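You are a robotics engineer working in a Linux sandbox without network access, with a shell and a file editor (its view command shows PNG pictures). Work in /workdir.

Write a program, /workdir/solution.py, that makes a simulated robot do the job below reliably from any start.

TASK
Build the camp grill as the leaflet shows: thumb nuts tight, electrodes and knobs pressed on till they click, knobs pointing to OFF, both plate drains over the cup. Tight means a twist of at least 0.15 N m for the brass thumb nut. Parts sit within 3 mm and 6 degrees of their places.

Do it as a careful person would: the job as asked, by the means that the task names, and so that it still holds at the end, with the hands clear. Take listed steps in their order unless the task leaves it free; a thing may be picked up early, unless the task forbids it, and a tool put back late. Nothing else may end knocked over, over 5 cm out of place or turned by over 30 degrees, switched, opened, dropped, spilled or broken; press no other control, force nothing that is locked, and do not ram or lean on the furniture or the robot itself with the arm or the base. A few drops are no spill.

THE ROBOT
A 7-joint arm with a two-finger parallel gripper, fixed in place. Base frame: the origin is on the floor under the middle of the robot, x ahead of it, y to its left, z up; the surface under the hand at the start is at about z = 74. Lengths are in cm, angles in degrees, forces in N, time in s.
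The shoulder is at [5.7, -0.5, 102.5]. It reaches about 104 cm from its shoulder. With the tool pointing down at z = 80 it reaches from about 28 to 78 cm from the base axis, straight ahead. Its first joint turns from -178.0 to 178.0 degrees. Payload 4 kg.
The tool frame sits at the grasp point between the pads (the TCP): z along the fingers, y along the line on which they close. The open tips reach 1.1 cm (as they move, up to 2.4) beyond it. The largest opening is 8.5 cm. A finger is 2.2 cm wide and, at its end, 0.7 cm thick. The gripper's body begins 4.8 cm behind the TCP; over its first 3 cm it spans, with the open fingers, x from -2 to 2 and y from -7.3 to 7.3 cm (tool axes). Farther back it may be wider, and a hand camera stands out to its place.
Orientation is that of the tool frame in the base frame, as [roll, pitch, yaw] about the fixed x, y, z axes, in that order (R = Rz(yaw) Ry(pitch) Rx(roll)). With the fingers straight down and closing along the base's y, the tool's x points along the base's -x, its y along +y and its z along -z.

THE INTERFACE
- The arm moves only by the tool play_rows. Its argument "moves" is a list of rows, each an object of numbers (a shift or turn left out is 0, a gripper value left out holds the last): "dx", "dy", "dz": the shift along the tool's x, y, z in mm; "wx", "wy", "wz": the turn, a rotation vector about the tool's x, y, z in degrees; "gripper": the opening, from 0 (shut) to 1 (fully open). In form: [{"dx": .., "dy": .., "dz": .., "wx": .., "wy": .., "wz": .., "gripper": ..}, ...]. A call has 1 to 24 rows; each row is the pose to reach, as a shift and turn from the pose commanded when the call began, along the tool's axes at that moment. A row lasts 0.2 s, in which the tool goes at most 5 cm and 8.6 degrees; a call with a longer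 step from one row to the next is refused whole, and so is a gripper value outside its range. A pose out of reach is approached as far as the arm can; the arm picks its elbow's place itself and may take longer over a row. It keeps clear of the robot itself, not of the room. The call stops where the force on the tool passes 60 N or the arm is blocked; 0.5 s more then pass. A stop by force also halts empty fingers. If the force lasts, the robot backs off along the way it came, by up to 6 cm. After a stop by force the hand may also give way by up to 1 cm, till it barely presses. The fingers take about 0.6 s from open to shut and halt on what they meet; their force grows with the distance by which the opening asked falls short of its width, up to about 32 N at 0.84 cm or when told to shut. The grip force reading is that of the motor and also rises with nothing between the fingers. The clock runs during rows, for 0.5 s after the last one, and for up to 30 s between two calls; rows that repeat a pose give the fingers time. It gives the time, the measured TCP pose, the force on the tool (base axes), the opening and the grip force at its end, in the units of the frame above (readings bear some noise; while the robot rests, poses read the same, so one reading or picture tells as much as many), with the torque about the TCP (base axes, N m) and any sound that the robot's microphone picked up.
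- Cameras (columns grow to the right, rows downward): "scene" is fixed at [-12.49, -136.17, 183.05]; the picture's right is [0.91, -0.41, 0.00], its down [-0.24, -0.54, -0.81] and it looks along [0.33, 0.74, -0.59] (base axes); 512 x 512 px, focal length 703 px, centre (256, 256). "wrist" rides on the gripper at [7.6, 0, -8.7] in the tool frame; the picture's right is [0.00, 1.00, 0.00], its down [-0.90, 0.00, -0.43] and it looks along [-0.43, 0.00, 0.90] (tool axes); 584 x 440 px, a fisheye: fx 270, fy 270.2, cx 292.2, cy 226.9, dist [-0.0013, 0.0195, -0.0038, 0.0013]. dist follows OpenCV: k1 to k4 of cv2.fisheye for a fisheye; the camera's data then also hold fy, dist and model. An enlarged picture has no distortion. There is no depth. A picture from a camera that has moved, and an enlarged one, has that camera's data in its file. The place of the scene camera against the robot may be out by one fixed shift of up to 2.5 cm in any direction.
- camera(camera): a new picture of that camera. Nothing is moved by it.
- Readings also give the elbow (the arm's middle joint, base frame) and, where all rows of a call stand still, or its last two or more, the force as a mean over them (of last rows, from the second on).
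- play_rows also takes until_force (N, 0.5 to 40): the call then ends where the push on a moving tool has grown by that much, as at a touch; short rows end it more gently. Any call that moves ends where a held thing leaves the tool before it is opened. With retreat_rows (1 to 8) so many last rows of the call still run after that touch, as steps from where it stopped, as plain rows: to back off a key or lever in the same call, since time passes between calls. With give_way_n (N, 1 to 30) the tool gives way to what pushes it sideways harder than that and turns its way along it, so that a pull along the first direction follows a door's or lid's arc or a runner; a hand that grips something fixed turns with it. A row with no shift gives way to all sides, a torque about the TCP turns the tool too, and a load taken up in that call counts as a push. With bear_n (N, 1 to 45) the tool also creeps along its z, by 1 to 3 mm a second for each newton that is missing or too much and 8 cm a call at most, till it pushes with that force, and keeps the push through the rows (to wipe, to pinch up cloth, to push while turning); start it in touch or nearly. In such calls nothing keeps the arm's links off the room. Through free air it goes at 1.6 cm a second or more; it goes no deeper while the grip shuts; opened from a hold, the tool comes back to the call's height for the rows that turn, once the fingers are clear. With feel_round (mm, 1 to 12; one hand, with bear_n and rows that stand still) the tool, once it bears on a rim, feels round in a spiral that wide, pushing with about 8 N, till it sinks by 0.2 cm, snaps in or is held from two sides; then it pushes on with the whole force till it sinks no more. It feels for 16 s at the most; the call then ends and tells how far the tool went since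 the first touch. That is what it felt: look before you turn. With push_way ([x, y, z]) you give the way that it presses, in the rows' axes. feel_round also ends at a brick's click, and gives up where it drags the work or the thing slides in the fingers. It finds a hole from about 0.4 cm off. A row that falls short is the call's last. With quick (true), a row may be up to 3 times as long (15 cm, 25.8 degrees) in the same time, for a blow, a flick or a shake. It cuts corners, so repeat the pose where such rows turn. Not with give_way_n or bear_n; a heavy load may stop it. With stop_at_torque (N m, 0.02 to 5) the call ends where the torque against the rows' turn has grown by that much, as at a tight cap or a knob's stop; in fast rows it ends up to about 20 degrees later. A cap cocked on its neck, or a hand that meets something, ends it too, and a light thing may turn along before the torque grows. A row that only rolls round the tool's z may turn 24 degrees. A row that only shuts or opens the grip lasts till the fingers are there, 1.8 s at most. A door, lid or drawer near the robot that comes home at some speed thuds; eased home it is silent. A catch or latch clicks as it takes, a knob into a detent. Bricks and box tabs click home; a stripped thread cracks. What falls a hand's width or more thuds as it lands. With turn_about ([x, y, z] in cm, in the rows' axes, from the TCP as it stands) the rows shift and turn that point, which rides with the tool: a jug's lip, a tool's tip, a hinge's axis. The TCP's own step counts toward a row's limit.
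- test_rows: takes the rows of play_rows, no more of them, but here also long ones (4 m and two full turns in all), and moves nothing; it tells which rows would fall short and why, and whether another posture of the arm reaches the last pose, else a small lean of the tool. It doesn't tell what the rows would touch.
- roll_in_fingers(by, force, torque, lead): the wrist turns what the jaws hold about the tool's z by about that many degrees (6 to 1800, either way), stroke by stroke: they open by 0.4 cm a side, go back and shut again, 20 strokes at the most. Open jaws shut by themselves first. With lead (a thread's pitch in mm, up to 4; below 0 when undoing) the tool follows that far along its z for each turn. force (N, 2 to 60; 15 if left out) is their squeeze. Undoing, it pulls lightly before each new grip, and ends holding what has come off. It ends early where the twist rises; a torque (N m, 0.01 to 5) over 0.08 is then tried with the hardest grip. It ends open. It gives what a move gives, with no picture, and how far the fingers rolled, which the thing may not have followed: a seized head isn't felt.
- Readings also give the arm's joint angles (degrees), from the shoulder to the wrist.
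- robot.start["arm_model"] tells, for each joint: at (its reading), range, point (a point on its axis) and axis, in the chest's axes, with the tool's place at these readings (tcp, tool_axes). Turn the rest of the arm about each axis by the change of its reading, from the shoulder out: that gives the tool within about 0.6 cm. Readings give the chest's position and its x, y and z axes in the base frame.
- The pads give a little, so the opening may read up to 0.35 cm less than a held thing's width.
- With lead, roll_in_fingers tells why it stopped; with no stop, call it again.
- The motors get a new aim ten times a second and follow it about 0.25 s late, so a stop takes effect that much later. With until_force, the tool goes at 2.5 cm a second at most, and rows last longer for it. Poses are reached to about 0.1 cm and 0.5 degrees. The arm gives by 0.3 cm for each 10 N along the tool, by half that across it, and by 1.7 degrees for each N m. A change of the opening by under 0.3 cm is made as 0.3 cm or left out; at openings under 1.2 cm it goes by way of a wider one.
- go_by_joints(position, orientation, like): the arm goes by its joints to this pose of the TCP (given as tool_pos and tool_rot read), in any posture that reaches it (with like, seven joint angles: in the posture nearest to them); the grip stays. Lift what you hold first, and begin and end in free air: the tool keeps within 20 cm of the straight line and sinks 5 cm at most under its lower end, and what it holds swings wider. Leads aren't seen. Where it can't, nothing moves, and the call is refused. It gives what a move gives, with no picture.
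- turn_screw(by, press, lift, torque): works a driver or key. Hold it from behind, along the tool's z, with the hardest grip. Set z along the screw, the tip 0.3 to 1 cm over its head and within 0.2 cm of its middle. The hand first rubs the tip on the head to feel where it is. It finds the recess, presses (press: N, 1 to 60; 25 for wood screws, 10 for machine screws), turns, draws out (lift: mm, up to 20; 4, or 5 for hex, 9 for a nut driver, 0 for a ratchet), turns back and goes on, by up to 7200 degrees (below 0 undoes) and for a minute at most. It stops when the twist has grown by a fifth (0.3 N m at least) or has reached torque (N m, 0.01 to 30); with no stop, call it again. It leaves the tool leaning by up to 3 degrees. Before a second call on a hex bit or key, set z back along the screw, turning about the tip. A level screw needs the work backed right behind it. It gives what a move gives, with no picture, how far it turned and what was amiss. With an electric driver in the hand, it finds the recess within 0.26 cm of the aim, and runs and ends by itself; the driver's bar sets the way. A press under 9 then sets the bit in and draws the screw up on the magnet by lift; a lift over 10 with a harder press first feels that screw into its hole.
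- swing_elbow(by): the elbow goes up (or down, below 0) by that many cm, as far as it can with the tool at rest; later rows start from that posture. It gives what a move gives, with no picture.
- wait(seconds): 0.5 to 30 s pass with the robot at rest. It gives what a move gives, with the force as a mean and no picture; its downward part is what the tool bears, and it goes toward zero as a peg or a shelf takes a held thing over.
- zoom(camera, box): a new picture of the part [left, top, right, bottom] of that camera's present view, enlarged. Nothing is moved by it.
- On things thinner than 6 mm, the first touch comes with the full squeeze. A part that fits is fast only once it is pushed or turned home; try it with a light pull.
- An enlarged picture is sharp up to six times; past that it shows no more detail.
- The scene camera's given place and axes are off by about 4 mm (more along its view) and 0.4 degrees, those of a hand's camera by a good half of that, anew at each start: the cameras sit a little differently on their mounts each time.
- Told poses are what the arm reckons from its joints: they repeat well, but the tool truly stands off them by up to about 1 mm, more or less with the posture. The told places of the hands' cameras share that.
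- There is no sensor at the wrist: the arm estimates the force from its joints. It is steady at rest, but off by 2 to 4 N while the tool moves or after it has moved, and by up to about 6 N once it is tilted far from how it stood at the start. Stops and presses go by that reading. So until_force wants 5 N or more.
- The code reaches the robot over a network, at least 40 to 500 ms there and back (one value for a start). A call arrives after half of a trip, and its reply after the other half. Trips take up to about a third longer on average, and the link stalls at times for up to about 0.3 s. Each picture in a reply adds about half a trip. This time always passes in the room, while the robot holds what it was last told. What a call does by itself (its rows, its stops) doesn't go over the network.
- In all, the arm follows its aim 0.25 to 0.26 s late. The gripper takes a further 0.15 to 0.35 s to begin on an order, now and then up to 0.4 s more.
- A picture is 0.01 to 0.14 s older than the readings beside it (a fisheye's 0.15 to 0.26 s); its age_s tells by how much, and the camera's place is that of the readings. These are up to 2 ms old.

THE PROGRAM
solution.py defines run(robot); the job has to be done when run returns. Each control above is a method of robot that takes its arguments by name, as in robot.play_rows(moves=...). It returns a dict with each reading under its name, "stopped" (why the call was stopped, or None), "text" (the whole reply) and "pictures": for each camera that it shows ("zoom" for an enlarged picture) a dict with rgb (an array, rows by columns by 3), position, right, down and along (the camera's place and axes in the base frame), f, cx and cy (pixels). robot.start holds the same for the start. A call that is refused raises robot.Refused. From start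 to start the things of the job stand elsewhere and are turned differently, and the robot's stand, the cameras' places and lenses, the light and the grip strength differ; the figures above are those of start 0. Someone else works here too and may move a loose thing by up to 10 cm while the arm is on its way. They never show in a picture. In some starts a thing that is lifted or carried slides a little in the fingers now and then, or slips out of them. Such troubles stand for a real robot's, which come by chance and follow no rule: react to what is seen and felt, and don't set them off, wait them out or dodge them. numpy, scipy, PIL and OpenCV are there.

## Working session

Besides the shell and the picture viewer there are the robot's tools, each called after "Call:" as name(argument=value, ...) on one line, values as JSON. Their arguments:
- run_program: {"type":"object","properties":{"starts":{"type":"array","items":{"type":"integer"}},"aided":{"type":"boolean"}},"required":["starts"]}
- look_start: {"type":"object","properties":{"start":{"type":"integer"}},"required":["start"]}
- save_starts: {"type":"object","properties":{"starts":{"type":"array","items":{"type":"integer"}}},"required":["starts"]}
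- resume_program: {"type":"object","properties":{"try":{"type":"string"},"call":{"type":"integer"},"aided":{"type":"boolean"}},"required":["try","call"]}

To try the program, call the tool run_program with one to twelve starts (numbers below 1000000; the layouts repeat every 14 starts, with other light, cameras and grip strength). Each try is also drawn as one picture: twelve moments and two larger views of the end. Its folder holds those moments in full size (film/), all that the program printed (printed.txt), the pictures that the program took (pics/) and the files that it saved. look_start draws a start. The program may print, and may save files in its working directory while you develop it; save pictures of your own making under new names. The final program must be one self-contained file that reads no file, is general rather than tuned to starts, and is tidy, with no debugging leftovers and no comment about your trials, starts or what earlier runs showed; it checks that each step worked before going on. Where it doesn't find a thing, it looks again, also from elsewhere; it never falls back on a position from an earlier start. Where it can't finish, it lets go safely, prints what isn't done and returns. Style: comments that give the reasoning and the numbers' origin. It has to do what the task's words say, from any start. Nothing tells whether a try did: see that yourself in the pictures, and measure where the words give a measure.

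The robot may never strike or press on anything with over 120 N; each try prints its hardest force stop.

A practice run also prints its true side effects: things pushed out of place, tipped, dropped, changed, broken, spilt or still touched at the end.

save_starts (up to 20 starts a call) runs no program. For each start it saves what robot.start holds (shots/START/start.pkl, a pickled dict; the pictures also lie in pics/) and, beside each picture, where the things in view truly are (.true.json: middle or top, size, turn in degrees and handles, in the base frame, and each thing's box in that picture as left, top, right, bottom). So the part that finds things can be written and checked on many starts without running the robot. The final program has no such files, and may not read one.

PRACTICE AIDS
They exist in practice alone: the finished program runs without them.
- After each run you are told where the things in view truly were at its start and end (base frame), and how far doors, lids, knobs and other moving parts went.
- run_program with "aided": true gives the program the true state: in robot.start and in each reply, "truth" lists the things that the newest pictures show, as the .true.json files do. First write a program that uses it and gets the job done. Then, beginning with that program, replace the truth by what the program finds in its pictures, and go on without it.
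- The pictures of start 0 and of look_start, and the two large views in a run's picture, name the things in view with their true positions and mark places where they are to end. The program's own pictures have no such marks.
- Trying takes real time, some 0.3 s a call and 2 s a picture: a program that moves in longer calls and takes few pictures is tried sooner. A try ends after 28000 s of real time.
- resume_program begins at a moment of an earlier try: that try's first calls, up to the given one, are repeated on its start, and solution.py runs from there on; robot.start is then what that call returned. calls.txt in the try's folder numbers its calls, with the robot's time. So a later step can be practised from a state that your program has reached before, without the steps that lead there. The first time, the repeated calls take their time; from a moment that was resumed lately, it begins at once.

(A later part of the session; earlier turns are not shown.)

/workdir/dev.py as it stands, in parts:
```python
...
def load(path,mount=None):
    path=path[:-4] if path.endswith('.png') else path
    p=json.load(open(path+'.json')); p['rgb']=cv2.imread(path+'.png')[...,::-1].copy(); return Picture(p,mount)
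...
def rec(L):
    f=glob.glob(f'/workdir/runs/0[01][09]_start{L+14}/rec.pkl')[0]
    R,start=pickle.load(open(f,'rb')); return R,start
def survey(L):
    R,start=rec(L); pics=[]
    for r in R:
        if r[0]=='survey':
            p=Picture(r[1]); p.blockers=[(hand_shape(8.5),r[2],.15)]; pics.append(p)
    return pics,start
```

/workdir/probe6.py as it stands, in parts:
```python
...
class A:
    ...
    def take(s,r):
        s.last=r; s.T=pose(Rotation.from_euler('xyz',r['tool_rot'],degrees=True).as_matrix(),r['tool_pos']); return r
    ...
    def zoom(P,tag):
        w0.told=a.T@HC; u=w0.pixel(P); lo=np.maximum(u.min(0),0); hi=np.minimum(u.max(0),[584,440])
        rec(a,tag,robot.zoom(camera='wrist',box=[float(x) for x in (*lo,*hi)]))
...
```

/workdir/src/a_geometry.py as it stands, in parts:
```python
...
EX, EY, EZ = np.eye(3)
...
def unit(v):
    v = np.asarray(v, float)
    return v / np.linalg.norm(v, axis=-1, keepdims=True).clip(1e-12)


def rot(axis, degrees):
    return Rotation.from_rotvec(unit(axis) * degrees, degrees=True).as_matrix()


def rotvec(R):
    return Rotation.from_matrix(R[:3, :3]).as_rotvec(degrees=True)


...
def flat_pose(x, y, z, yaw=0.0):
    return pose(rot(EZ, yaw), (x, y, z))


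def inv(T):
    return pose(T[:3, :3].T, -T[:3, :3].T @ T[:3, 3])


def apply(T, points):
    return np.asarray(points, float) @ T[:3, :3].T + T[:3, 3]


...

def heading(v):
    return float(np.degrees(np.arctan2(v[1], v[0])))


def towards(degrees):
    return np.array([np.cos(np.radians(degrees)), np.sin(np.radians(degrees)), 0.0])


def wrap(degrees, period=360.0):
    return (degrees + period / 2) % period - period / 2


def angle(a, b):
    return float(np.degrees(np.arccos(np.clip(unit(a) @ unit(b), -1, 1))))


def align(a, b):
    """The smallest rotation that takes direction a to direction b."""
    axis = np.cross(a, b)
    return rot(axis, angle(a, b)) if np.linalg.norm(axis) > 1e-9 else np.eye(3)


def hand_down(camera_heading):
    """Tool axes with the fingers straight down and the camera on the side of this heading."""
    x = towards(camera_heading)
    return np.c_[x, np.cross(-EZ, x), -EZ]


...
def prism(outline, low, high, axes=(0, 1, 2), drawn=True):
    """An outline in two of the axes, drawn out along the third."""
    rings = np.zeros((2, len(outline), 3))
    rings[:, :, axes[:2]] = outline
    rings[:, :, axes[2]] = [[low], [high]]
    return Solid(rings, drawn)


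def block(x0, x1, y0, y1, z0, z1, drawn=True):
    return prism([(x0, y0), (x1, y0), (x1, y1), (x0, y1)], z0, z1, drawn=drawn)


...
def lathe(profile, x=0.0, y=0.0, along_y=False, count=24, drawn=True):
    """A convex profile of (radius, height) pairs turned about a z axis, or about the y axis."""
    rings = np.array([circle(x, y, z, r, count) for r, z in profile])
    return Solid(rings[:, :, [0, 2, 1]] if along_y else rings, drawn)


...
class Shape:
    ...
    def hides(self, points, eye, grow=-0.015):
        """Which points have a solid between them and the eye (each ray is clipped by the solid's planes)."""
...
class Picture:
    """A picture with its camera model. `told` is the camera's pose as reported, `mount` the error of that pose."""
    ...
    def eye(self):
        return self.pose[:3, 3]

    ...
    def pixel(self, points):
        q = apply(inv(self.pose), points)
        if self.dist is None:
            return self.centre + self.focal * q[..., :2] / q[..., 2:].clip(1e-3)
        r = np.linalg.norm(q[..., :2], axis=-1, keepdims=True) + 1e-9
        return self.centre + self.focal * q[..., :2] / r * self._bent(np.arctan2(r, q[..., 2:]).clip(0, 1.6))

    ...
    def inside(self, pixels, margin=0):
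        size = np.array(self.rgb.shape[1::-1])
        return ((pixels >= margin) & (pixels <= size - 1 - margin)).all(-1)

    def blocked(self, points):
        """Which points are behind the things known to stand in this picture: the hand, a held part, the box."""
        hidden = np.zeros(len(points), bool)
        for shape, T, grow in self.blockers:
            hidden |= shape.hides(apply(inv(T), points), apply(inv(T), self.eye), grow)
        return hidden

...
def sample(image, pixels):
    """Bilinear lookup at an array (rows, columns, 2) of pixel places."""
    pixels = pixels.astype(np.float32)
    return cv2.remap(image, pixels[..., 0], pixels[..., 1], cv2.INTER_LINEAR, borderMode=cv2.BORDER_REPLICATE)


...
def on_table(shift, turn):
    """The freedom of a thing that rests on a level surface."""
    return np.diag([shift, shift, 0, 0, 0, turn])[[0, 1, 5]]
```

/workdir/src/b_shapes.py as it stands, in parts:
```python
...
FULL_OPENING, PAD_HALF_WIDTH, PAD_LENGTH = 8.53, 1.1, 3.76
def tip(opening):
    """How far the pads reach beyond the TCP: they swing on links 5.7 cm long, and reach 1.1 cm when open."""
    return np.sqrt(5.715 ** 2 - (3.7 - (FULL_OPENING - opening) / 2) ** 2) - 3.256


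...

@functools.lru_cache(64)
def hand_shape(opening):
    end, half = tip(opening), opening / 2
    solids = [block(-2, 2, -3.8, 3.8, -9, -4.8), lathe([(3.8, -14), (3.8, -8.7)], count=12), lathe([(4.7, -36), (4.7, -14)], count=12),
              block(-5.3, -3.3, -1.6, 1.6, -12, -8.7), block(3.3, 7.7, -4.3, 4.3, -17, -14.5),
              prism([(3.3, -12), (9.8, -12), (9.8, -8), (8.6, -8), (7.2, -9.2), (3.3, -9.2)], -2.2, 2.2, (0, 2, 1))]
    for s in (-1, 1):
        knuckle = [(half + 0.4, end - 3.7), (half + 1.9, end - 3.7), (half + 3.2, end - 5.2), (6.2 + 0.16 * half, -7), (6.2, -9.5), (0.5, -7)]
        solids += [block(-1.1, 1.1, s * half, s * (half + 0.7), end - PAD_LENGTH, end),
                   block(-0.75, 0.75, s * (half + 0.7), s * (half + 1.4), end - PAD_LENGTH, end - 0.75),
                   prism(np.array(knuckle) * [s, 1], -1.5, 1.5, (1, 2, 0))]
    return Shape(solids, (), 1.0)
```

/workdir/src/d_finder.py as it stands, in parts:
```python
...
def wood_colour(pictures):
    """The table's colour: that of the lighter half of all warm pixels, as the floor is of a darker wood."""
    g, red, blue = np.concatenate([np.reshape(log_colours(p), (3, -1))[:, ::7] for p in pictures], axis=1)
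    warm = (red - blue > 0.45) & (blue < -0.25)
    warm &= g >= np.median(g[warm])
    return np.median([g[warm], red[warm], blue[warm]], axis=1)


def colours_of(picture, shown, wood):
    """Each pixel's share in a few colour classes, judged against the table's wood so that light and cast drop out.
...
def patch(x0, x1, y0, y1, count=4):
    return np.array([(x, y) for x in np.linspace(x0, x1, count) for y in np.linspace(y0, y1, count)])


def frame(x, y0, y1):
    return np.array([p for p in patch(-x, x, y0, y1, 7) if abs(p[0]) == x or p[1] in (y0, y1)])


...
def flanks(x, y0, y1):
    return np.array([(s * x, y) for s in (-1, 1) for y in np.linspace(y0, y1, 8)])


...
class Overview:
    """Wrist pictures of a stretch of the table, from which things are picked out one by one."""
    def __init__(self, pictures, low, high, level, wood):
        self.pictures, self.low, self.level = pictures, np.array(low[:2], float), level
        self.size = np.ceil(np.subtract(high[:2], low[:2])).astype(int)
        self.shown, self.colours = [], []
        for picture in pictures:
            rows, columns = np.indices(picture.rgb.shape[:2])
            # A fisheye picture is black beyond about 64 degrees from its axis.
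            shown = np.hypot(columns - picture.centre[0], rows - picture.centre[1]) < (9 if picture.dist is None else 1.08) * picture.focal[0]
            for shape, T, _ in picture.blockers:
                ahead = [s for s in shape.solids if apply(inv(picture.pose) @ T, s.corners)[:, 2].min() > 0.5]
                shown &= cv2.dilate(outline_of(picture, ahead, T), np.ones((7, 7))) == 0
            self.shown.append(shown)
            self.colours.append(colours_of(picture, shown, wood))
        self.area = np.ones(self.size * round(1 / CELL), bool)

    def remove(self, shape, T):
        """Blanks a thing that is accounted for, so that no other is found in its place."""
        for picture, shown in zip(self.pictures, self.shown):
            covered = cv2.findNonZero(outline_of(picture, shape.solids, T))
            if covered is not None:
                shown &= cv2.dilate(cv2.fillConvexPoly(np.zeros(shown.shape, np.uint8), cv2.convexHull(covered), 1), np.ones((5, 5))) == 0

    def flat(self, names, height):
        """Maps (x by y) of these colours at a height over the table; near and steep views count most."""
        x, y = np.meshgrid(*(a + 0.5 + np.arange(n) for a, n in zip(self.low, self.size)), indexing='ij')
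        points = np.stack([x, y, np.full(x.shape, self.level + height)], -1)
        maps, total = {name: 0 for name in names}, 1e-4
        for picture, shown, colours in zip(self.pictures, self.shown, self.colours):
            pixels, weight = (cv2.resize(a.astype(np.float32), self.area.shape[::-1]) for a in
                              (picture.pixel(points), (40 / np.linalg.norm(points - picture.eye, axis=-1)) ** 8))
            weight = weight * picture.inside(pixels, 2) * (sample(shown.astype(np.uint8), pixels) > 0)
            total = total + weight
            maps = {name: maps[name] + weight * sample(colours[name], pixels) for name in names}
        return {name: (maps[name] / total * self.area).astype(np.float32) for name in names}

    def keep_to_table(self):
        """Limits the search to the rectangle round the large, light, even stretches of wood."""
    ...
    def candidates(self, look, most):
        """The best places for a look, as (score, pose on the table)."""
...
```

```bash
cd /workdir && cp src/c_arm.py old_kin.py && cat > src/c_arm.py <<'E'


# ---------------------------------------------------------------- the arm

class Trouble(Exception):
    """A step did not work out; the caller may look again and retry."""


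class Dropped(Trouble):
    """The held thing has left the fingers."""


class Kinematics:
    """The arm as two links in an upright plane with the elbow up, used to plan only poses that it can take."""

    def __init__(self, start):
        model = start['arm_model']
        chest = pose(np.array(start['chest axes']).T, start['chest position'])
        points, axes = apply(chest, model['point']), unit(np.array(model['axis']) @ chest[:3, :3].T)
        self.limits = np.array(model['range'])
        self.column = points[0] * [1, 1, 0]
        self.shoulder = self.column + points[1, 2] * EZ
        self.upper, self.fore = abs((points[3] - points[1]) @ axes[2]), abs((points[5] - points[3]) @ axes[4])
        self.hand = abs((apply(chest, model['tcp']) - points[5]) @ axes[6])

    def polar(self, T):
        """A tool pose as bearing, radius and height about the first joint, lean (2) and the camera's heading.

        Straight lines in these numbers go round the robot and never cross the last joint's end stop.
        """
        bearing = heading(T[:3, 3] - self.column)
        R = rot(EZ, -bearing) @ T[:3, :3]
        lean = align(-EZ, R[:, 2])
        radius = np.linalg.norm((T[:3, 3] - self.column)[:2])
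        return np.array([bearing, radius, T[2, 3], *rotvec(lean)[:2], heading(lean.T @ R[:, 0])])

    def from_polar(self, v):
        lean = Rotation.from_rotvec([v[3], v[4], 0], degrees=True).as_matrix()
        return pose(rot(EZ, v[0]) @ lean @ hand_down(v[5]), self.column + v[1] * towards(v[0]) + v[2] * EZ)

    def joints(self, T):
        """The joint angles for a tool pose, or None where the wrist is out of the links' reach."""
        wrist = T[:3, 3] - self.hand * T[:3, 2] - self.shoulder
        span = np.linalg.norm(wrist)
        if not abs(self.upper - self.fore) < span < self.upper + self.fore:
            return None
        elbow = np.degrees(np.arccos((span ** 2 - self.upper ** 2 - self.fore ** 2) / (2 * self.upper * self.fore)))
        shoulder = angle(wrist, EZ) - np.degrees(np.arccos((span ** 2 + self.upper ** 2 - self.fore ** 2) / (2 * self.upper * span)))
        R = (rot(EZ, heading(wrist)) @ rot(EY, shoulder + elbow)).T @ T[:3, :3]
        return np.array([heading(wrist), shoulder, 0, elbow, -heading(R[:, 2]), angle(R[:, 2], EZ), heading(R[2])])

    def ease(self, T):
        """How many degrees the tightest joint has left; the elbow should also stay bent by 15 degrees."""
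        joints = self.joints(T)
        if joints is None:
            return -99.0
        turn = self.polar(T)[5]
        joints[6] = turn + wrap(joints[6] - turn)
        # The arm may hold its elbow out sideways, which takes up some of the last joint's range.
        return min(np.min([joints - self.limits[:, 0], self.limits[:, 1] - joints] - 8 * np.eye(7)[6]),
                   joints[3] - 15, 100 - abs(joints[4]), 176 - abs(turn))


class Arm:
    """Moves and pictures in terms of the pads' true pose, which is the told one times a fixed offset."""

    def __init__(self, robot):
        self.robot = robot
        self.model = Kinematics(robot.start)
        self.offset, self.mount = np.eye(4), np.eye(4)
        self.holding = False
        self.read(robot.start)
        self.lens = Picture(robot.start['pictures']['wrist'])
        self.camera = inv(self.told) @ self.lens.told

    def read(self, reply):
        self.reply = reply
        self.told = pose(Rotation.from_euler('xyz', reply['tool_rot'], degrees=True).as_matrix(), reply['tool_pos'])
        self.width, self.force = reply['grip_width'], np.array(reply['ft_force'])
        return reply

    @property
    def pose(self):
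        return self.told @ self.offset

    def play(self, poses, opening=None, **options):
        """One call of rows. They are reckoned from the measured pose, which also takes out the last move's error."""
        moves = []
        for T in poses:
            step = inv(self.told) @ T @ inv(self.offset)
            moves.append(dict(zip(('dx', 'dy', 'dz', 'wx', 'wy', 'wz'), np.r_[10 * step[:3, 3], rotvec(step)].tolist())))
            if opening is not None:
                moves[-1]['gripper'] = float(np.clip(opening / FULL_OPENING, 0, 1))
        before = self.width
        reply = self.read(self.robot.play_rows(moves=moves, **options))
        if self.holding and opening is None and self.width < before - min(0.6, 0.6 * self.holding):
            self.holding = False
            raise Dropped('it slipped out of the fingers')
        return reply

    def follow(self, path, speed=1.0, opening=None):
        """Goes through free air along finely spaced poses, gathering and losing speed over three rows."""
        # A row may be 5 cm and 8.6 degrees long; a tenth is kept in hand for the arm's own errors.
        rows = np.cumsum([0] + [max(np.linalg.norm((b - a)[:3, 3]) / 4.5, np.linalg.norm(rotvec(inv(a) @ b)) / 7.6) / speed + 1e-6
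                                for a, b in zip(path, path[1:])])
        for part in np.array_split(np.arange(len(path) - 1), int(rows[-1] // 17) + 1):
            start, end = rows[part[0]], rows[part[-1] + 1]
            count = next(n for n in range(1, 99) if sum(min(1, (i + 1) / 3, (n - i) / 3) for i in range(n)) >= end - start)
            steps = np.cumsum([min(1, (i + 1) / 3, (count - i) / 3) for i in range(count)])
            places = np.interp(start + steps / steps[-1] * (end - start), rows, np.arange(len(path)))
            poses = [between(path[int(x)], path[min(int(x) + 1, len(path) - 1)], x % 1) for x in places]
            reply = self.play(poses + poses[-1:] * (end == rows[-1]), opening)
            if reply['stopped'] or 'out of reach' in reply['text']:
                raise Trouble(f"the arm was stopped on its way: {reply['stopped'] or 'out of reach'}")

    def go(self, T, speed=1.0, opening=None):
        self.follow([between(self.pose, T, t) for t in np.linspace(0, 1, 25)], speed, opening)

    def touch(self, T, force=7.0, pace=0.45, **options):
        """Goes straight on, by `pace` cm a row, till something pushes back; returns how many cm it fell short."""
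        start = self.pose
        way = (T - start)[:3, 3]
        count = int(np.clip(max(np.linalg.norm(way) / pace, np.linalg.norm(rotvec(inv(start) @ T)) / 4) + 1, 1, 23))
        self.play([between(start, T, (i + 1) / count) for i in range(count)], until_force=force, **options)
        return float((T - self.pose)[:3, 3] @ unit(way))

    def grip(self, opening):
        self.holding = False
        self.play([self.pose], opening)

    def reset(self, T):
        """Goes to a pose by the joints, which brings the elbow back into the upright plane."""
        told = T @ inv(self.offset)
        self.read(self.robot.go_by_joints(position=told[:3, 3].tolist(), like=self.model.joints(told).tolist(),
                                          orientation=Rotation.from_matrix(told[:3, :3]).as_euler('xyz', degrees=True).tolist()))

    def look(self, points=None):
        """A wrist picture, enlarged round these points if there are any."""
        if points is None:
            data = self.robot.camera(camera='wrist')['pictures']['wrist']
        else:
            self.lens.told, self.lens.mount = self.told @ self.camera, self.mount
            pixels, size = self.lens.pixel(points), np.array(self.lens.rgb.shape[1::-1])
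            low, high = (np.clip(x, 0.12 * size, 0.88 * size) for x in (pixels.min(0), pixels.max(0)))
            half = np.maximum((high - low) / 2 + 6, size / 12)  # more than six times shows no more detail
            box = np.r_[np.maximum((low + high) / 2 - half, 0), np.minimum((low + high) / 2 + half, size)]
            data = self.robot.zoom(camera='wrist', box=box.tolist())['pictures']['zoom']
        picture = Picture(data, self.mount)
        picture.blockers = [(hand_shape(round(max(self.width, self.holding), 1)), self.pose, 0.08)]
        return picture
E
python - <<'E'
s=open('/workdir/src/a_geometry.py').read()
s=s.replace('''def heading(v):''','''def between(A, B, share):
    turn = Rotation.from_rotvec(share * rotvec(inv(A) @ B), degrees=True).as_matrix()
    return pose(A[:3, :3] @ turn, A[:3, 3] + share * (B - A)[:3, 3])


def heading(v):''')
s=s.replace('''def rot(axis, degrees):
    return Rotation.from_rotvec(unit(axis) * degrees, degrees=True).as_matrix()
''','''def rot(axis, degrees):
    return cv2.Rodrigues(unit(axis) * np.radians(degrees))[0]
''')
open('/workdir/src/a_geometry.py','w').write(s)
E
cat > t.py <<'E'
from dev import *
import time
R,start=rec(3); K=Kinematics(start); print(K.upper,K.fore,K.hand,K.limits.T)
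g=dict(globals()); exec(open('old_kin.py').read(),g); K0=g['Kinematics'](start)
rng=np.random.default_rng(0)
for i in range(8):
    T=K.from_polar([rng.uniform(-50,50),rng.uniform(30,70),80,*rng.uniform(-30,30,2),rng.uniform(-150,150)])
    t=time.time(); q=K.joints(T); e=K.ease(T); t=time.time()-t
    if q is not None: F=K0.forward(q)[0]; print(q.round(),(F-T)[:3,3],rotvec(inv(F)@T),round(e),round(t*1e3,2))
E
python t.py
```

```text
42.078764822932115 31.42941156592118 30.949996131250717 [[-175. -126. -175.    2. -175. -117. -175.]
 [ 175.  126.  175.  145.  175.  117.  175.]]
[ 41.  39.   0. 135. 103.  39. -34.] [-0.093  0.042 -0.008] [ 0.003 -0.002  0.009] -3 0.57
[ 34.  49.   0.  80. -16.  56. 148.] [-0.076  0.119  0.008] [-0.001 -0.004  0.006] 19 0.39
[  -3.   37.    0.  154. -121.   40. -132.] [ 0.031  0.077 -0.011] [-0.005 -0.004  0.008] -61 0.36
[-34.  51.   0.  75.  -4.  42. -19.] [0.083 0.123 0.002] [-0.002  0.004  0.005] 60 0.34
[-55.  35.   0. 114. -13.  42.  53.] [0.12  0.079 0.005] [-0.002  0.003  0.008] 31 0.33
[ 31.  49.   0.  87.  20.  64. -17.] [-0.084  0.117 -0.013] [0.001 0.001 0.007] 53 0.33
[-30.  62.   0.  60. -17.  89. -27.] [0.076 0.123 0.009] [0.003 0.003 0.004] 28 0.32
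```

```bash
cd /workdir && cat >> src/d_finder.py <<'E'


# ---------------------------------------------------------------- from a likely place to a thing with a pose

class Thing:
    def __init__(self, kind, T):
        self.kind, self.shape, self.pose = kind, SHAPES[kind], T
        self.placed = False

    @property
    def middle(self):
        return apply(self.pose, self.shape.middle)

    @property
    def corners(self):
        return apply(self.pose, self.shape.corners)

    def freedom(self, shift, turn):
        """How it may be off while it rests: burners also slope in their cradle, and guards lean in their rack."""
        own = {'burner': [(0, 0, 0.2, 0, 0, 0), (0, 0, 0, 2, 0, 0), (0, 0, 0, 0, 4, 0)],
               'back guard': [(0, 0, 0, 2, 0, 0)], 'side guard': [(0, 0, 0, 2, 0, 0)]}.get(self.kind, np.zeros((0, 6)))
        return np.r_[on_table(shift, turn), in_axes(self.pose, own)]


def in_axes(T, twists):
    return (np.reshape(twists, (-1, 2, 3)) @ T[:3, :3].T).reshape(-1, 6)


LYING = pose(rot(EX, -90), (0, 0, 0.65))  # an electrode on its side, pin along y
HALF_TURNS = [flat_pose(0, 0, 0, yaw) for yaw in (0, 180)]
IN_RACK = [(kind, flat_pose(0, i * RACK_PITCH, RACK_FLOOR)) for i, kind in ((-1, 'back guard'), (0, 'side guard'), (1, 'side guard'))]

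# What a look may turn out to be: each choice is a list of kinds with their poses in the look's frame.
READINGS = {
    'plate': [[(kind, flat_pose(0, 0.6, 0, yaw) @ flat_pose(0, -0.6, 0))] for kind in ('flat plate', 'ribbed plate') for yaw in (0, 90, 180, 270)],
    'guards': [[(kind, turn @ T) for kind, T in IN_RACK] for turn in HALF_TURNS],
    'back guard': [[('back guard', flat_pose(0, 0, RACK_FLOOR))]],
    'side guard': [[('side guard', flat_pose(0, 0, RACK_FLOOR))]],
    'burner': [[('burner', flat_pose(0, 0.5, 0) @ turn @ rest)] for turn in HALF_TURNS for rest in (flat_pose(0, 0, 0.9), pose(rot(EX, 4), (0, 0, 1.5)))],
    'knob': [[('knob', turn)] for turn in HALF_TURNS],
    'nut': [[('nut', flat_pose(0, 0, 0, yaw))] for yaw in (0, 30)],
    'electrode': [[('electrode', flat_pose(0, 0.85, 0) @ turn @ flat_pose(0, -0.85, 0) @ LYING)] for turn in HALF_TURNS],
}
# How far a look's place and turn may be off (cm, degrees): long things slide along their look.
VAGUE = {'box': (0.8, 3), 'leaflet': (1.5, 2), 'plate': (0.6, 3), 'burner': (0.7, 2), 'guards': (0.5, 2), 'nut': (0.3, 12),
         'knob': (0.3, 12), 'electrode': (0.3, 10)}


def best_views(pictures, thing, most):
    middle = thing.middle[None]
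    views = [p for p in pictures if p.inside(p.pixel(middle), 8)[0] and not p.blocked(middle)[0]]
    return sorted(views, key=lambda p: np.linalg.norm(p.eye - middle))[:most]


def recognise(overview, look, count):
    """The best `count` sets of things with this look, by their colours and by how their edges fit, with their scores."""
    found = []
    for colour, T in overview.candidates(look, count + 2):
        tried = []
        for reading in READINGS.get(look, [[(look, np.eye(4))]]):
            things, fits = [Thing(kind, T @ rest) for kind, rest in reading], []
            for thing in things:
                thing.pose, shown, _ = fit(thing.shape, thing.pose, best_views(overview.pictures, thing, 3),
                                           thing.freedom(*VAGUE.get(look, (0.4, 5))))
                fits.append(shown)
            tried.append((np.mean(fits) * np.sqrt(colour), things))
        found.append(max(tried, key=lambda x: x[0]))
        overview.log.append((look, round(colour, 2), [round(x[0] / np.sqrt(colour), 2) for x in tried]))
    chosen = []
    for score, things in sorted(found, key=lambda x: -x[0]):
        if all(np.linalg.norm((things[0].middle - other[0].middle)[:2]) > 1.5 for _, other in chosen):
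            chosen.append((score, things))
    return chosen[:count]
E
sed -i 's/        self.shown, self.colours = \[\], \[\]/        self.shown, self.colours, self.log = [], [], []/' src/d_finder.py
cat > t.py <<'E'
from dev import *
import time
N={'box':'green fire box','flat plate':'flat','ribbed plate':'ribbed','tent':'tent','knob':'knob','burner':'burner','cup':'cup','side guard':'side wind','back guard':'back wind','nut':'nut','electrode':'electrode'}
CNT=dict(box=1,leaflet=1,plate=2,guards=1,tent=2,knob=2,burner=2,cup=1,block=1,nut=2,electrode=2)
PER={'tent':180,'cup':180,'side guard':180,'back guard':180,'nut':60}
for L in map(int,sys.argv[1:]):
    pics,start=survey(L); t0=time.time(); cal=pickle.load(open('cal14.pkl','rb'))[L]
    for p in pics: p.mount=cal[1]
    O=Overview(pics,(-20,-90),(120,110),cal[0][2,3],wood_colour(pics)); tab=O.keep_to_table(); print(L,end=' '); W=[]
    for k in CNT:
        for s,things in recognise(O,k,CNT[k]):
            for th in things:
                W.append((th.kind,th.pose))
                tr=[t for t in start['truth'] if N.get(th.kind,'zz') in t['name']]
                O.remove(th.shape,th.pose)
                if k in('box','leaflet'):
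                    for p in pics: p.blockers.append((th.shape,th.pose,0))
                if not tr: continue
                t=min(tr,key=lambda t:np.linalg.norm(th.pose[:2,3]-t['centre'][:2])); d=np.linalg.norm(th.pose[:2,3]-t['centre'][:2])
                y=heading(th.pose[:3,2 if k=='electrode' else 0]); dy=wrap(y-t['yaw'],PER.get(th.kind,360))
                if (d>.6 or abs(dy)>8) and not (k=='knob' and d>3): print(f'[{th.kind} {d:.1f} {dy:.0f}]',end='')
            print(f'{k[:3]} {s:.2f}',end=' ')
    print(round(time.time()-t0,1))
    pickle.dump((W,tab,O.level),open(f'world{L}.pkl','wb'))
    if len(sys.argv)<4: print(*O.log,sep='\n')
E
python t.py 7 | sed 's/np.float64//g'
```

```text
7 box 0.00 lea 0.00 pla 0.00 [flat plate 54.8 -174]pla 0.00 [back guard 0.6 0][side guard 0.6 0][side guard 0.6 0]gua 0.00 ten 0.00 ten 0.00 kno 0.00 [knob 0.7 -22]kno 0.00 bur 0.00 [burner 95.4 90]bur 0.00 cup 0.00 blo 0.00 [nut 0.1 -20]nut 0.00 [nut 0.1 13]nut 0.00 [electrode 0.1 171]ele 0.00 [electrode 0.2 175]ele 0.00 6.4
('box', 0.74, [(0.0)])
('box', 0.04, [(0.0)])
('leaflet', 0.84, [(0.0)])
('leaflet', 0.7, [(0.0)])
('leaflet', 0.32, [(0.0)])
('plate', 0.98, [(0.0), (0.0), (0.0), (0.0), (0.0), (0.0), (0.0), (0.0)])
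('plate', 0.97, [(0.0), (0.0), (0.0), (0.0), (0.0), (0.0), (0.0), (0.0)])
('plate', 0.35, [(0.0), (0.0), (0.0), (0.0), (0.0), (0.0), (0.0), (0.0)])
('plate', 0.25, [(0.0), (0.0), (0.0), (0.0), (0.0), (0.0), (0.0), (0.0)])
('guards', 0.24, [(0.0), (0.0)])
('tent', 0.97, [(0.0)])
('tent', 0.84, [(0.0)])
('tent', 0.19, [(0.0)])
('tent', 0.14, [(0.0)])
('knob', 0.75, [(0.0), (0.0)])
('knob', 0.69, [(0.0), (0.0)])
('knob', 0.39, [(0.0), (0.0)])
('knob', 0.36, [(0.0), (0.0)])
('burner', 0.99, [(0.0), (0.0), (0.0), (0.0)])
('burner', 0.99, [(0.0), (0.0), (0.0), (0.0)])
('burner', 0.96, [(0.0), (0.0), (0.0), (0.0)])
('burner', 0.84, [(0.0), (0.0), (0.0), (0.0)])
('cup', 0.41, [(0.0)])
('cup', 0.17, [(0.0)])
('cup', 0.16, [(0.0)])
('block', 0.85, [(0.0)])
('nut', 0.99, [(0.0), (0.0)])
('nut', 0.86, [(0.0), (0.0)])
('nut', 0.6, [(0.0), (0.0)])
('nut', 0.38, [(0.0), (0.0)])
('electrode', 0.93, [(0.0), (0.0)])
('electrode', 0.79, [(0.0), (0.0)])
('electrode', 0.55, [(0.0), (0.0)])
('electrode', 0.53, [(0.0), (0.0)])
```

```bash
cd /workdir && python - <<'E'
s=open('src/b_shapes.py').read()
a=s.index("@functools.lru_cache(64)")
s=s[:a]+'''@functools.lru_cache(64)
def hand_shape(opening):
    """The palm and the fingers: all of the hand that its camera sees."""
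    end, half = tip(opening), opening / 2
    solids = [block(-1.6, 1.6, -3.8, 3.8, -9, -4.8)]
    for s in (-1, 1):
        knuckle = [(half + 0.4, end - 3.6), (half + 1.9, end - 3.6), (half + 3.2, end - 5.2), (6.2 + 0.16 * half, -7), (6.2, -9.5), (0.5, -7)]
        solids += [block(-1.1, 1.1, s * half, s * (half + 0.7), end - PAD_LENGTH, end),
                   block(-0.75, 0.75, s * (half + 0.7), s * (half + 1.4), end - PAD_LENGTH, end - 0.6),
                   prism(np.array(knuckle) * [s, 1], -1.5, 1.5, (1, 2, 0))]
    return Shape(solids, (), 1.0)


# Behind the fingers: the palm, the gripper's body, the wrist, a plug's housing, and two cameras.
WRIST = Shape([block(-2, 2, -3.8, 3.8, -9, -4.8), lathe([(3.8, -14), (3.8, -8.7)], count=12), lathe([(4.7, -36), (4.7, -14)], count=12),
               block(-5.3, -3.3, -1.6, 1.6, -12, -8.7), block(3.3, 7.7, -4.3, 4.3, -17, -14.5),
               prism([(3.3, -12), (9.8, -12), (9.8, -8), (8.6, -8), (3.3, -9.2)], -2.2, 2.2, (0, 2, 1))], (), 1.0)
'''
open('src/b_shapes.py','w').write(s)
E
python t.py 7 | sed 's/np.float64//g'; (python t.py 0 1 2 3 4 5 6 > o1.txt &  python t.py 8 9 10 11 12 13 > o2.txt; wait; cat o1.txt o2.txt)
```

```text
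7 box 0.43 lea 0.57 pla 0.60 [flat plate 54.9 5]pla 0.58 [back guard 0.8 -0]gua 0.27 ten 0.67 ten 0.59 kno 0.45 kno 0.42 bur 0.49 bur 0.35 cup 0.27 blo 0.52 nut 0.47 nut 0.42 [electrode 1.6 -7]ele 0.30 [electrode 1.5 -1]ele 0.27 17.9
('box', 0.76, [(0.5)])
('box', 0.04, [(0.06)])
('leaflet', 0.84, [(0.24)])
('leaflet', 0.7, [(0.68)])
('leaflet', 0.32, [(0.15)])
('plate', 0.98, [(0.58), (0.33), (0.58), (0.31), (0.33), (0.12), (0.34), (0.11)])
('plate', 0.98, [(0.61), (0.32), (0.59), (0.35), (0.26), (0.14), (0.26), (0.15)])
('plate', 0.35, [(0.14), (0.09), (0.13), (0.07), (0.11), (0.09), (0.11), (0.09)])
('plate', 0.25, [(0.12), (0.08), (0.12), (0.12), (0.06), (0.11), (0.06), (0.11)])
('guards', 0.24, [(0.55), (0.46)])
('tent', 0.97, [(0.68)])
('tent', 0.82, [(0.65)])
('knob', 0.75, [(0.52), (0.44)])
('knob', 0.69, [(0.51), (0.46)])
('knob', 0.39, [(0.2), (0.15)])
('knob', 0.36, [(0.12), (0.13)])
('burner', 0.99, [(0.35), (0.34), (0.27), (0.28)])
('burner', 0.99, [(0.17), (0.13), (0.18), (0.18)])
('burner', 0.96, [(0.49), (0.49), (0.29), (0.33)])
('burner', 0.88, [(0.17), (0.17), (0.13), (0.13)])
('cup', 0.41, [(0.43)])
('cup', 0.17, [(0.11)])
('cup', 0.11, [(0.11)])
('block', 0.85, [(0.56)])
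('nut', 0.99, [(0.44), (0.47)])
('nut', 0.86, [(0.45), (0.45)])
('nut', 0.34, [(0.17), (0.14)])
('electrode', 0.93, [(0.27), (0.31)])
('electrode', 0.79, [(0.28), (0.3)])
0 box 0.42 lea 0.63 [flat plate 67.9 -51]pla 0.59 pla 0.56 [back guard 0.8 1]gua 0.23 ten 0.60 ten 0.55 kno 0.36 kno 0.35 bur 0.38 bur 0.35 cup 0.22 blo 0.53 nut 0.36 nut 0.29 [electrode 1.6 -0]ele 0.30 [electrode 0.4 -178]ele 0.28 26.2
1 box 0.50 lea 0.53 [flat plate 57.5 -80]pla 0.62 pla 0.61 [side guard 0.7 1]gua 0.31 ten 0.68 ten 0.59 kno 0.44 kno 0.40 bur 0.39 bur 0.36 cup 0.28 blo 0.56 nut 0.45 nut 0.38 [electrode 1.5 -7]ele 0.32 [electrode 1.5 5]ele 0.27 30.5
2 box 0.44 lea 0.59 pla 0.59 [flat plate 56.9 179]pla 0.58 [side guard 1.3 -1]gua 0.33 ten 0.66 ten 0.59 kno 0.46 kno 0.39 bur 0.43 bur 0.38 cup 0.19 blo 0.46 nut 0.38 nut 0.33 [electrode 1.6 -0]ele 0.31 [electrode 0.3 171]ele 0.25 33.2
3 box 0.43 lea 0.58 [flat plate 57.0 -173]pla 0.65 pla 0.65 [side guard 1.3 -0]gua 0.23 ten 0.75 ten 0.57 kno 0.51 kno 0.19 bur 0.54 bur 0.47 cup 0.29 blo 0.66 nut 0.47 nut 0.43 [electrode 1.7 0]ele 0.42 [electrode 1.3 -1]ele 0.32 27.0
4 box 0.42 lea 0.60 [flat plate 77.1 41]pla 0.64 pla 0.62 gua 0.18 ten 0.67 ten 0.61 kno 0.47 kno 0.42 bur 0.46 bur 0.45 cup 0.21 blo 0.59 nut 0.43 [nut 0.2 10]nut 0.40 [electrode 1.7 -7]ele 0.40 [electrode 0.2 -178]ele 0.28 27.8
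5 box 0.52 lea 0.55 [flat plate 54.9 -87]pla 0.65 pla 0.60 [side guard 0.6 -0]gua 0.27 ten 0.61 ten 0.60 [knob 0.2 -20]kno 0.32 kno 0.14 bur 0.43 bur 0.42 cup 0.15 blo 0.51 nut 0.44 [nut 0.1 -9]nut 0.42 [electrode 1.5 -1]ele 0.35 [electrode 1.6 -2]ele 0.32 31.4
6 box 0.48 lea 0.53 pla 0.58 [flat plate 62.4 179]pla 0.58 gua 0.38 ten 0.70 ten 0.65 kno 0.43 kno 0.39 bur 0.39 bur 0.36 cup 0.25 blo 0.46 nut 0.44 nut 0.41 [electrode 1.4 -4]ele 0.30 [electrode 0.2 180]ele 0.29 28.8
8 box 0.41 lea 0.54 [flat plate 58.6 -85]pla 0.57 pla 0.56 [back guard 0.9 0]gua 0.30 ten 0.62 ten 0.61 kno 0.39 kno 0.32 bur 0.37 bur 0.34 cup 0.21 blo 0.44 [nut 0.2 10]nut 0.34 nut 0.33 [electrode 0.2 180]ele 0.32 [electrode 0.3 178]ele 0.29 29.6
9 box 0.51 lea 0.54 pla 0.65 [flat plate 55.2 -1]pla 0.58 [back guard 7.4 1][side guard 2.0 -1][side guard 4.6 -0]gua 0.17 ten 0.66 ten 0.64 kno 0.47 kno 0.46 bur 0.49 bur 0.48 cup 0.23 blo 0.49 nut 0.45 nut 0.41 [electrode 0.5 -178]ele 0.37 [electrode 0.2 178]ele 0.36 35.7
10 box 0.35 lea 0.57 [flat plate 58.3 5]pla 0.58 [flat plate 1.1 180]pla 0.55 gua 0.17 ten 0.60 ten 0.57 kno 0.41 kno 0.36 bur 0.36 bur 0.34 cup 0.24 blo 0.43 nut 0.34 [nut 0.1 -14]nut 0.25 [electrode 1.6 6]ele 0.21 [electrode 0.3 178]ele 0.19 29.3
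11 box 0.48 lea 0.58 [flat plate 56.8 -172]pla 0.63 pla 0.62 gua 0.17 ten 0.59 ten 0.46 kno 0.33 kno 0.13 bur 0.43 [burner 0.7 -3]bur 0.40 cup 0.15 blo 0.57 nut 0.35 nut 0.30 [electrode 1.6 -2]ele 0.36 [electrode 1.6 0]ele 0.33 28.5
12 box 0.38 lea 0.52 pla 0.62 [flat plate 57.7 5]pla 0.60 [side guard 0.7 -1]gua 0.17 ten 0.64 ten 0.51 kno 0.43 kno 0.38 bur 0.49 bur 0.45 cup 0.24 blo 0.49 nut 0.41 nut 0.37 [electrode 1.4 5]ele 0.34 [electrode 0.6 173]ele 0.31 25.6
13 box 0.44 lea 0.58 pla 0.61 [flat plate 53.8 -178]pla 0.56 [side guard 1.1 1]gua 0.23 ten 0.65 ten 0.54 kno 0.42 kno 0.37 bur 0.37 bur 0.36 cup 0.34 blo 0.44 nut 0.43 [nut 0.3 -25]nut 0.36 [electrode 1.2 -7]ele 0.31 [electrode 1.6 -1]ele 0.28 31.0
```

```bash
cd /workdir && python - <<'E'
s=open('src/d_finder.py').read()
a=s.index('# What a look may turn out')
s=s[:a]+'''# What a look may turn out to be: each choice is a list of kinds with their poses in the look's frame.
READINGS = {
    'plate': [[(kind, flat_pose(0, 0.6, 0, yaw) @ flat_pose(0, -0.6, 0))] for kind in ('flat plate', 'ribbed plate') for yaw in (0, 90, 180, 270)],
    'guards': [[(kind, turn @ T) for kind, T in IN_RACK] for turn in HALF_TURNS],
    'back guard': [[('back guard', flat_pose(0, 0, RACK_FLOOR))]],
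    'side guard': [[('side guard', flat_pose(0, 0, RACK_FLOOR))]],
    'burner': [[('burner', flat_pose(0, 0.3, 0) @ turn @ rest)] for turn in HALF_TURNS for rest in (flat_pose(0, 0, 0.9), pose(rot(EX, 4), (0, 0, 1.5)))],
    'knob': [[('knob', turn)] for turn in HALF_TURNS],
    'nut': [[('nut', flat_pose(0, 0, 0, yaw))] for yaw in (0, 30)],
    'electrode': [[('electrode', flat_pose(0, 0.9, 0) @ turn @ flat_pose(0, -0.9, 0) @ LYING)] for turn in HALF_TURNS],
}
# How far a look's place and turn may be off (cm, degrees): long things slide along their look.
VAGUE = {'box': (0.8, 3), 'leaflet': (1.5, 2), 'plate': (0.6, 3), 'burner': (0.7, 2), 'guards': (0.6, 2), 'nut': (0.3, 12),
         'knob': (0.3, 12), 'electrode': (0.3, 10)}


def lifted(points, z):
    return np.c_[points, np.full(len(points), z)]


# Small spots that tell a thing's front from its back, and the plates apart: drain lip, brass ring, pointer, shank.
SIGNS = {
    'flat plate': [('dark', lifted(patch(5.3, 6.7, -9.2, -8.7), 1.12))],
    'ribbed plate': [('dark', lifted(patch(-6.7, -5.3, -9.2, -8.7), 1.12))],
    'burner': [('~neutral', lifted(patch(-0.2, 0.2, -6.8, -6.45), 0.92)), ('neutral', lifted(flanks(0.7, 4.4, 6.4), 0.22))],
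    'knob': [('red', lifted(patch(-0.08, 0.08, 0.55, 0.95), 2.77))],
    'electrode': [('neutral', lifted(patch(-0.1, 0.1, -0.34, -0.34), -0.6)), ('neutral', lifted(patch(-0.1, 0.1, -0.34, -0.34), -0.9)),
                  ('~neutral', lifted(flanks(0.35, -0.1, -0.1), 2.5))],
}


def signs_shown(thing, pictures):
    """A factor from 0.2 to 1 for each of the thing's signs; a sign that no picture shows counts half."""
    factor = 1.0
    for name, spots in SIGNS.get(thing.kind, ()):
        seen, points = [0.5], apply(thing.pose, spots)
        for picture in pictures:
            pixels = picture.pixel(points)
            free = picture.inside(pixels) & ~picture.blocked(points) & ~thing.shape.hides(spots, apply(inv(thing.pose), picture.eye))
            seen += list(sample(picture.colours[name.lstrip('~')], pixels[None])[0][free])
        factor *= 0.2 + 0.8 * (1 - np.mean(seen) if name[0] == '~' else np.mean(seen))
    return factor


def best_views(pictures, thing, most):
    middle = thing.middle[None]
    views = [p for p in pictures if p.inside(p.pixel(middle), 8)[0] and not p.blocked(middle)[0]]
    return sorted(views, key=lambda p: np.linalg.norm(p.eye - middle))[:most]


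def recognise(overview, look, count):
    """The best `count` sets of things with this look, by their colours and by how their edges fit, with their scores."""
    found = []
    for colour, T in overview.candidates(look, count + 2):
        if len(found) >= count and colour < 0.5 * found[count - 1][2]:
            break
        tried = []
        for reading in READINGS.get(look, [[(look, np.eye(4))]]):
            things, fits, signs = [Thing(kind, T @ rest) for kind, rest in reading], [], 1.0
            for thing in things:
                views = best_views(overview.pictures, thing, 4)
                thing.pose, shown, _ = fit(thing.shape, thing.pose, views[:3], thing.freedom(*VAGUE.get(look, (0.4, 5))), keep=OUTLINE.get(look))
                fits.append(shown)
                signs *= signs_shown(thing, views)
            tried.append((np.mean(fits) * signs, np.mean(fits), things))
        _, shown, things = max(tried, key=lambda x: x[0])
        found.append((shown * np.sqrt(colour), things, colour))
        overview.log.append((look, round(colour, 2), [f'{x[1]:.2f}/{x[0] / (x[1] + 1e-9):.2f}' for x in tried]))
    chosen = []
    for score, things, _ in sorted(found, key=lambda x: -x[0]):
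        if all(np.linalg.norm((things[0].middle - other[0].middle)[:2]) > 1.5 for _, other in chosen):
            chosen.append((score, things))
    return chosen[:count]
'''
s=s.replace('''def lifted(''','''OUTLINE = {'plate': lambda p: (np.abs(p[:, 2] - 1.3) > 0.25) | (np.abs(p[:, 0]) > 6.2) | (p[:, 1] < -7)}  # all but the faint ribs


def lifted(''').replace("'electrode': (0.3, 10)}\n\n\nOUT","'electrode': (0.3, 10)}\nOUT")
s=s.replace("self.shown, self.colours, self.log = [], [], []","self.shown, self.log = [], []").replace("self.colours.append(colours_of(picture, shown, wood))","picture.colours = colours_of(picture, shown, wood)")
s=s.replace("for picture, shown, colours in zip(self.pictures, self.shown, self.colours):","for picture, shown in zip(self.pictures, self.shown):").replace("sample(colours[name], pixels)","sample(picture.colours[name], pixels)")
open('src/d_finder.py','w').write(s)
E
sed -i "s/dy=wrap(y-t\['yaw'\]/dy=wrap(y+180*(k=='electrode')-t['yaw']/; s/(d>.6 or abs(dy)>8)/(d>.7 or abs(dy)>12)/" t.py; cp t.py tfind.py
(python t.py 9 10 > o1.txt &  python t.py 5 11 > o2.txt; wait; cat o1.txt o2.txt) | grep -v "^('\(box\|leaf\|tent\|block\|nut\)"
```

```text
9 box 0.51 lea 0.54 pla 0.67 pla 0.62 [side guard 2.8 -1][side guard 1.8 1]gua 0.17 ten 0.66 ten 0.64 kno 0.47 kno 0.46 bur 0.49 bur 0.48 cup 0.23 blo 0.49 nut 0.45 nut 0.41 ele 0.36 [electrode 1.4 -178]ele 0.32 22.7
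('plate', 0.99, ['0.60/0.24', '0.33/0.21', '0.60/0.37', '0.35/0.29', '0.62/0.97', '0.32/0.21', '0.60/0.40', '0.35/0.31'])
('plate', 0.96, ['0.68/0.92', '0.33/0.21', '0.64/0.67', '0.38/0.45', '0.66/0.24', '0.34/0.27', '0.64/0.71', '0.37/0.45'])
('guards', 0.15, ['0.44/1.00', '0.42/1.00'])
('knob', 0.76, ['0.54/0.98', '0.51/0.21'])
('knob', 0.72, ['0.47/0.21', '0.54/0.86'])
('knob', 0.37, ['0.14/0.21', '0.14/0.21'])
('knob', 0.36, ['0.14/0.21', '0.11/0.21'])
('burner', 1.0, ['0.47/0.97', '0.48/0.96', '0.36/0.08', '0.42/0.11'])
('burner', 1.0, ['0.49/0.96', '0.49/0.96', '0.40/0.13', '0.38/0.13'])
('burner', 0.98, ['0.19/0.20', '0.17/0.20', '0.19/0.20', '0.19/0.20'])
('burner', 0.96, ['0.25/0.14', '0.25/0.19', '0.27/0.75', '0.26/0.76'])
('cup', 0.27, ['0.44/1.00'])
('electrode', 0.96, ['0.38/0.31', '0.33/0.53'])
('electrode', 0.89, ['0.38/0.73', '0.36/0.04'])
('electrode', 0.68, ['0.00/0.21', '0.00/0.21'])
10 box 0.35 lea 0.57 pla 0.61 pla 0.55 gua 0.17 ten 0.60 ten 0.57 kno 0.41 kno 0.36 bur 0.36 bur 0.34 cup 0.24 blo 0.43 nut 0.34 [nut 0.1 -14]nut 0.25 ele 0.19 ele 0.19 21.3
('plate', 0.99, ['0.59/0.22', '0.29/0.32', '0.60/0.22', '0.29/0.34', '0.59/0.21', '0.28/0.35', '0.61/0.95', '0.29/0.39'])
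('plate', 0.99, ['0.55/0.73', '0.31/0.30', '0.57/0.48', '0.29/0.21', '0.54/0.47', '0.31/0.28', '0.56/0.34', '0.28/0.21'])
('guards', 0.12, ['0.49/1.00', '0.41/1.00'])
('knob', 0.84, ['0.39/0.66', '0.33/0.21'])
('knob', 0.8, ['0.45/0.70', '0.38/0.22'])
('burner', 1.0, ['0.35/0.97', '0.37/0.97', '0.30/0.17', '0.30/0.12'])
('burner', 0.99, ['0.34/0.97', '0.33/0.60', '0.28/0.12', '0.28/0.11'])
('burner', 0.96, ['0.18/0.19', '0.17/0.19', '0.20/0.42', '0.19/0.36'])
('burner', 0.95, ['0.25/0.14', '0.25/0.15', '0.26/0.15', '0.26/0.16'])
('cup', 0.4, ['0.37/1.00'])
('electrode', 0.97, ['0.20/0.87', '0.21/0.02'])
('electrode', 0.72, ['0.22/0.50', '0.21/0.03'])
5 box 0.52 lea 0.55 pla 0.65 pla 0.60 gua 0.27 ten 0.61 ten 0.60 [knob 0.2 -20]kno 0.32 kno 0.13 bur 0.42 bur 0.42 cup 0.27 blo 0.51 nut 0.44 nut 0.42 ele 0.33 ele 0.29 20.2
('plate', 0.99, ['0.67/0.21', '0.36/0.41', '0.64/0.52', '0.37/0.30', '0.67/0.21', '0.36/0.41', '0.65/0.75', '0.37/0.40'])
('plate', 0.98, ['0.61/0.79', '0.29/0.31', '0.60/0.63', '0.34/0.21', '0.59/0.24', '0.29/0.41', '0.61/0.63', '0.34/0.21'])
('guards', 0.27, ['0.53/1.00', '0.38/1.00'])
('knob', 0.7, ['0.17/0.21', '0.38/0.98'])
('knob', 0.58, ['0.12/0.21', '0.18/0.25'])
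('burner', 0.99, ['0.43/0.93', '0.42/0.96', '0.36/0.19', '0.35/0.19'])
('burner', 0.91, ['0.44/0.98', '0.42/0.97', '0.37/0.14', '0.37/0.22'])
('burner', 0.87, ['0.16/0.46', '0.14/0.39', '0.17/0.16', '0.16/0.16'])
('burner', 0.72, ['0.18/0.19', '0.18/0.20', '0.21/0.24', '0.20/0.25'])
('cup', 0.38, ['0.44/1.00'])
('electrode', 0.92, ['0.35/0.78', '0.36/0.03'])
('electrode', 0.89, ['0.31/0.55', '0.34/0.04'])
11 box 0.48 lea 0.58 pla 0.67 pla 0.62 gua 0.17 ten 0.59 ten 0.46 kno 0.33 kno 0.13 bur 0.43 bur 0.40 cup 0.15 blo 0.57 nut 0.35 nut 0.30 ele 0.33 ele 0.31 21.3
('plate', 1.0, ['0.63/0.23', '0.36/0.27', '0.62/0.75', '0.33/0.66', '0.63/0.24', '0.36/0.27', '0.61/0.48', '0.32/0.66'])
('plate', 0.99, ['0.65/0.27', '0.35/0.43', '0.63/0.24', '0.35/0.21', '0.68/0.98', '0.35/0.30', '0.63/0.27', '0.34/0.21'])
('guards', 0.13, ['0.48/1.00', '0.39/1.00'])
('knob', 0.68, ['0.15/0.21', '0.15/0.98'])
('knob', 0.5, ['0.47/0.99', '0.15/0.88'])
('knob', 0.32, ['0.10/0.21', '0.07/0.21'])
('knob', 0.31, ['0.08/0.22', '0.07/0.22'])
('burner', 1.0, ['0.40/0.99', '0.40/0.99', '0.33/0.12', '0.34/0.15'])
('burner', 0.98, ['0.43/0.96', '0.42/0.96', '0.30/0.20', '0.34/0.12'])
('burner', 0.88, ['0.15/0.23', '0.14/0.21', '0.18/0.16', '0.18/0.18'])
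('burner', 0.83, ['0.27/0.22', '0.26/0.23', '0.30/0.14', '0.28/0.16'])
('cup', 0.14, ['0.40/1.00'])
('electrode', 0.9, ['0.35/0.79', '0.38/0.03'])
('electrode', 0.86, ['0.33/0.88', '0.35/0.03'])
```

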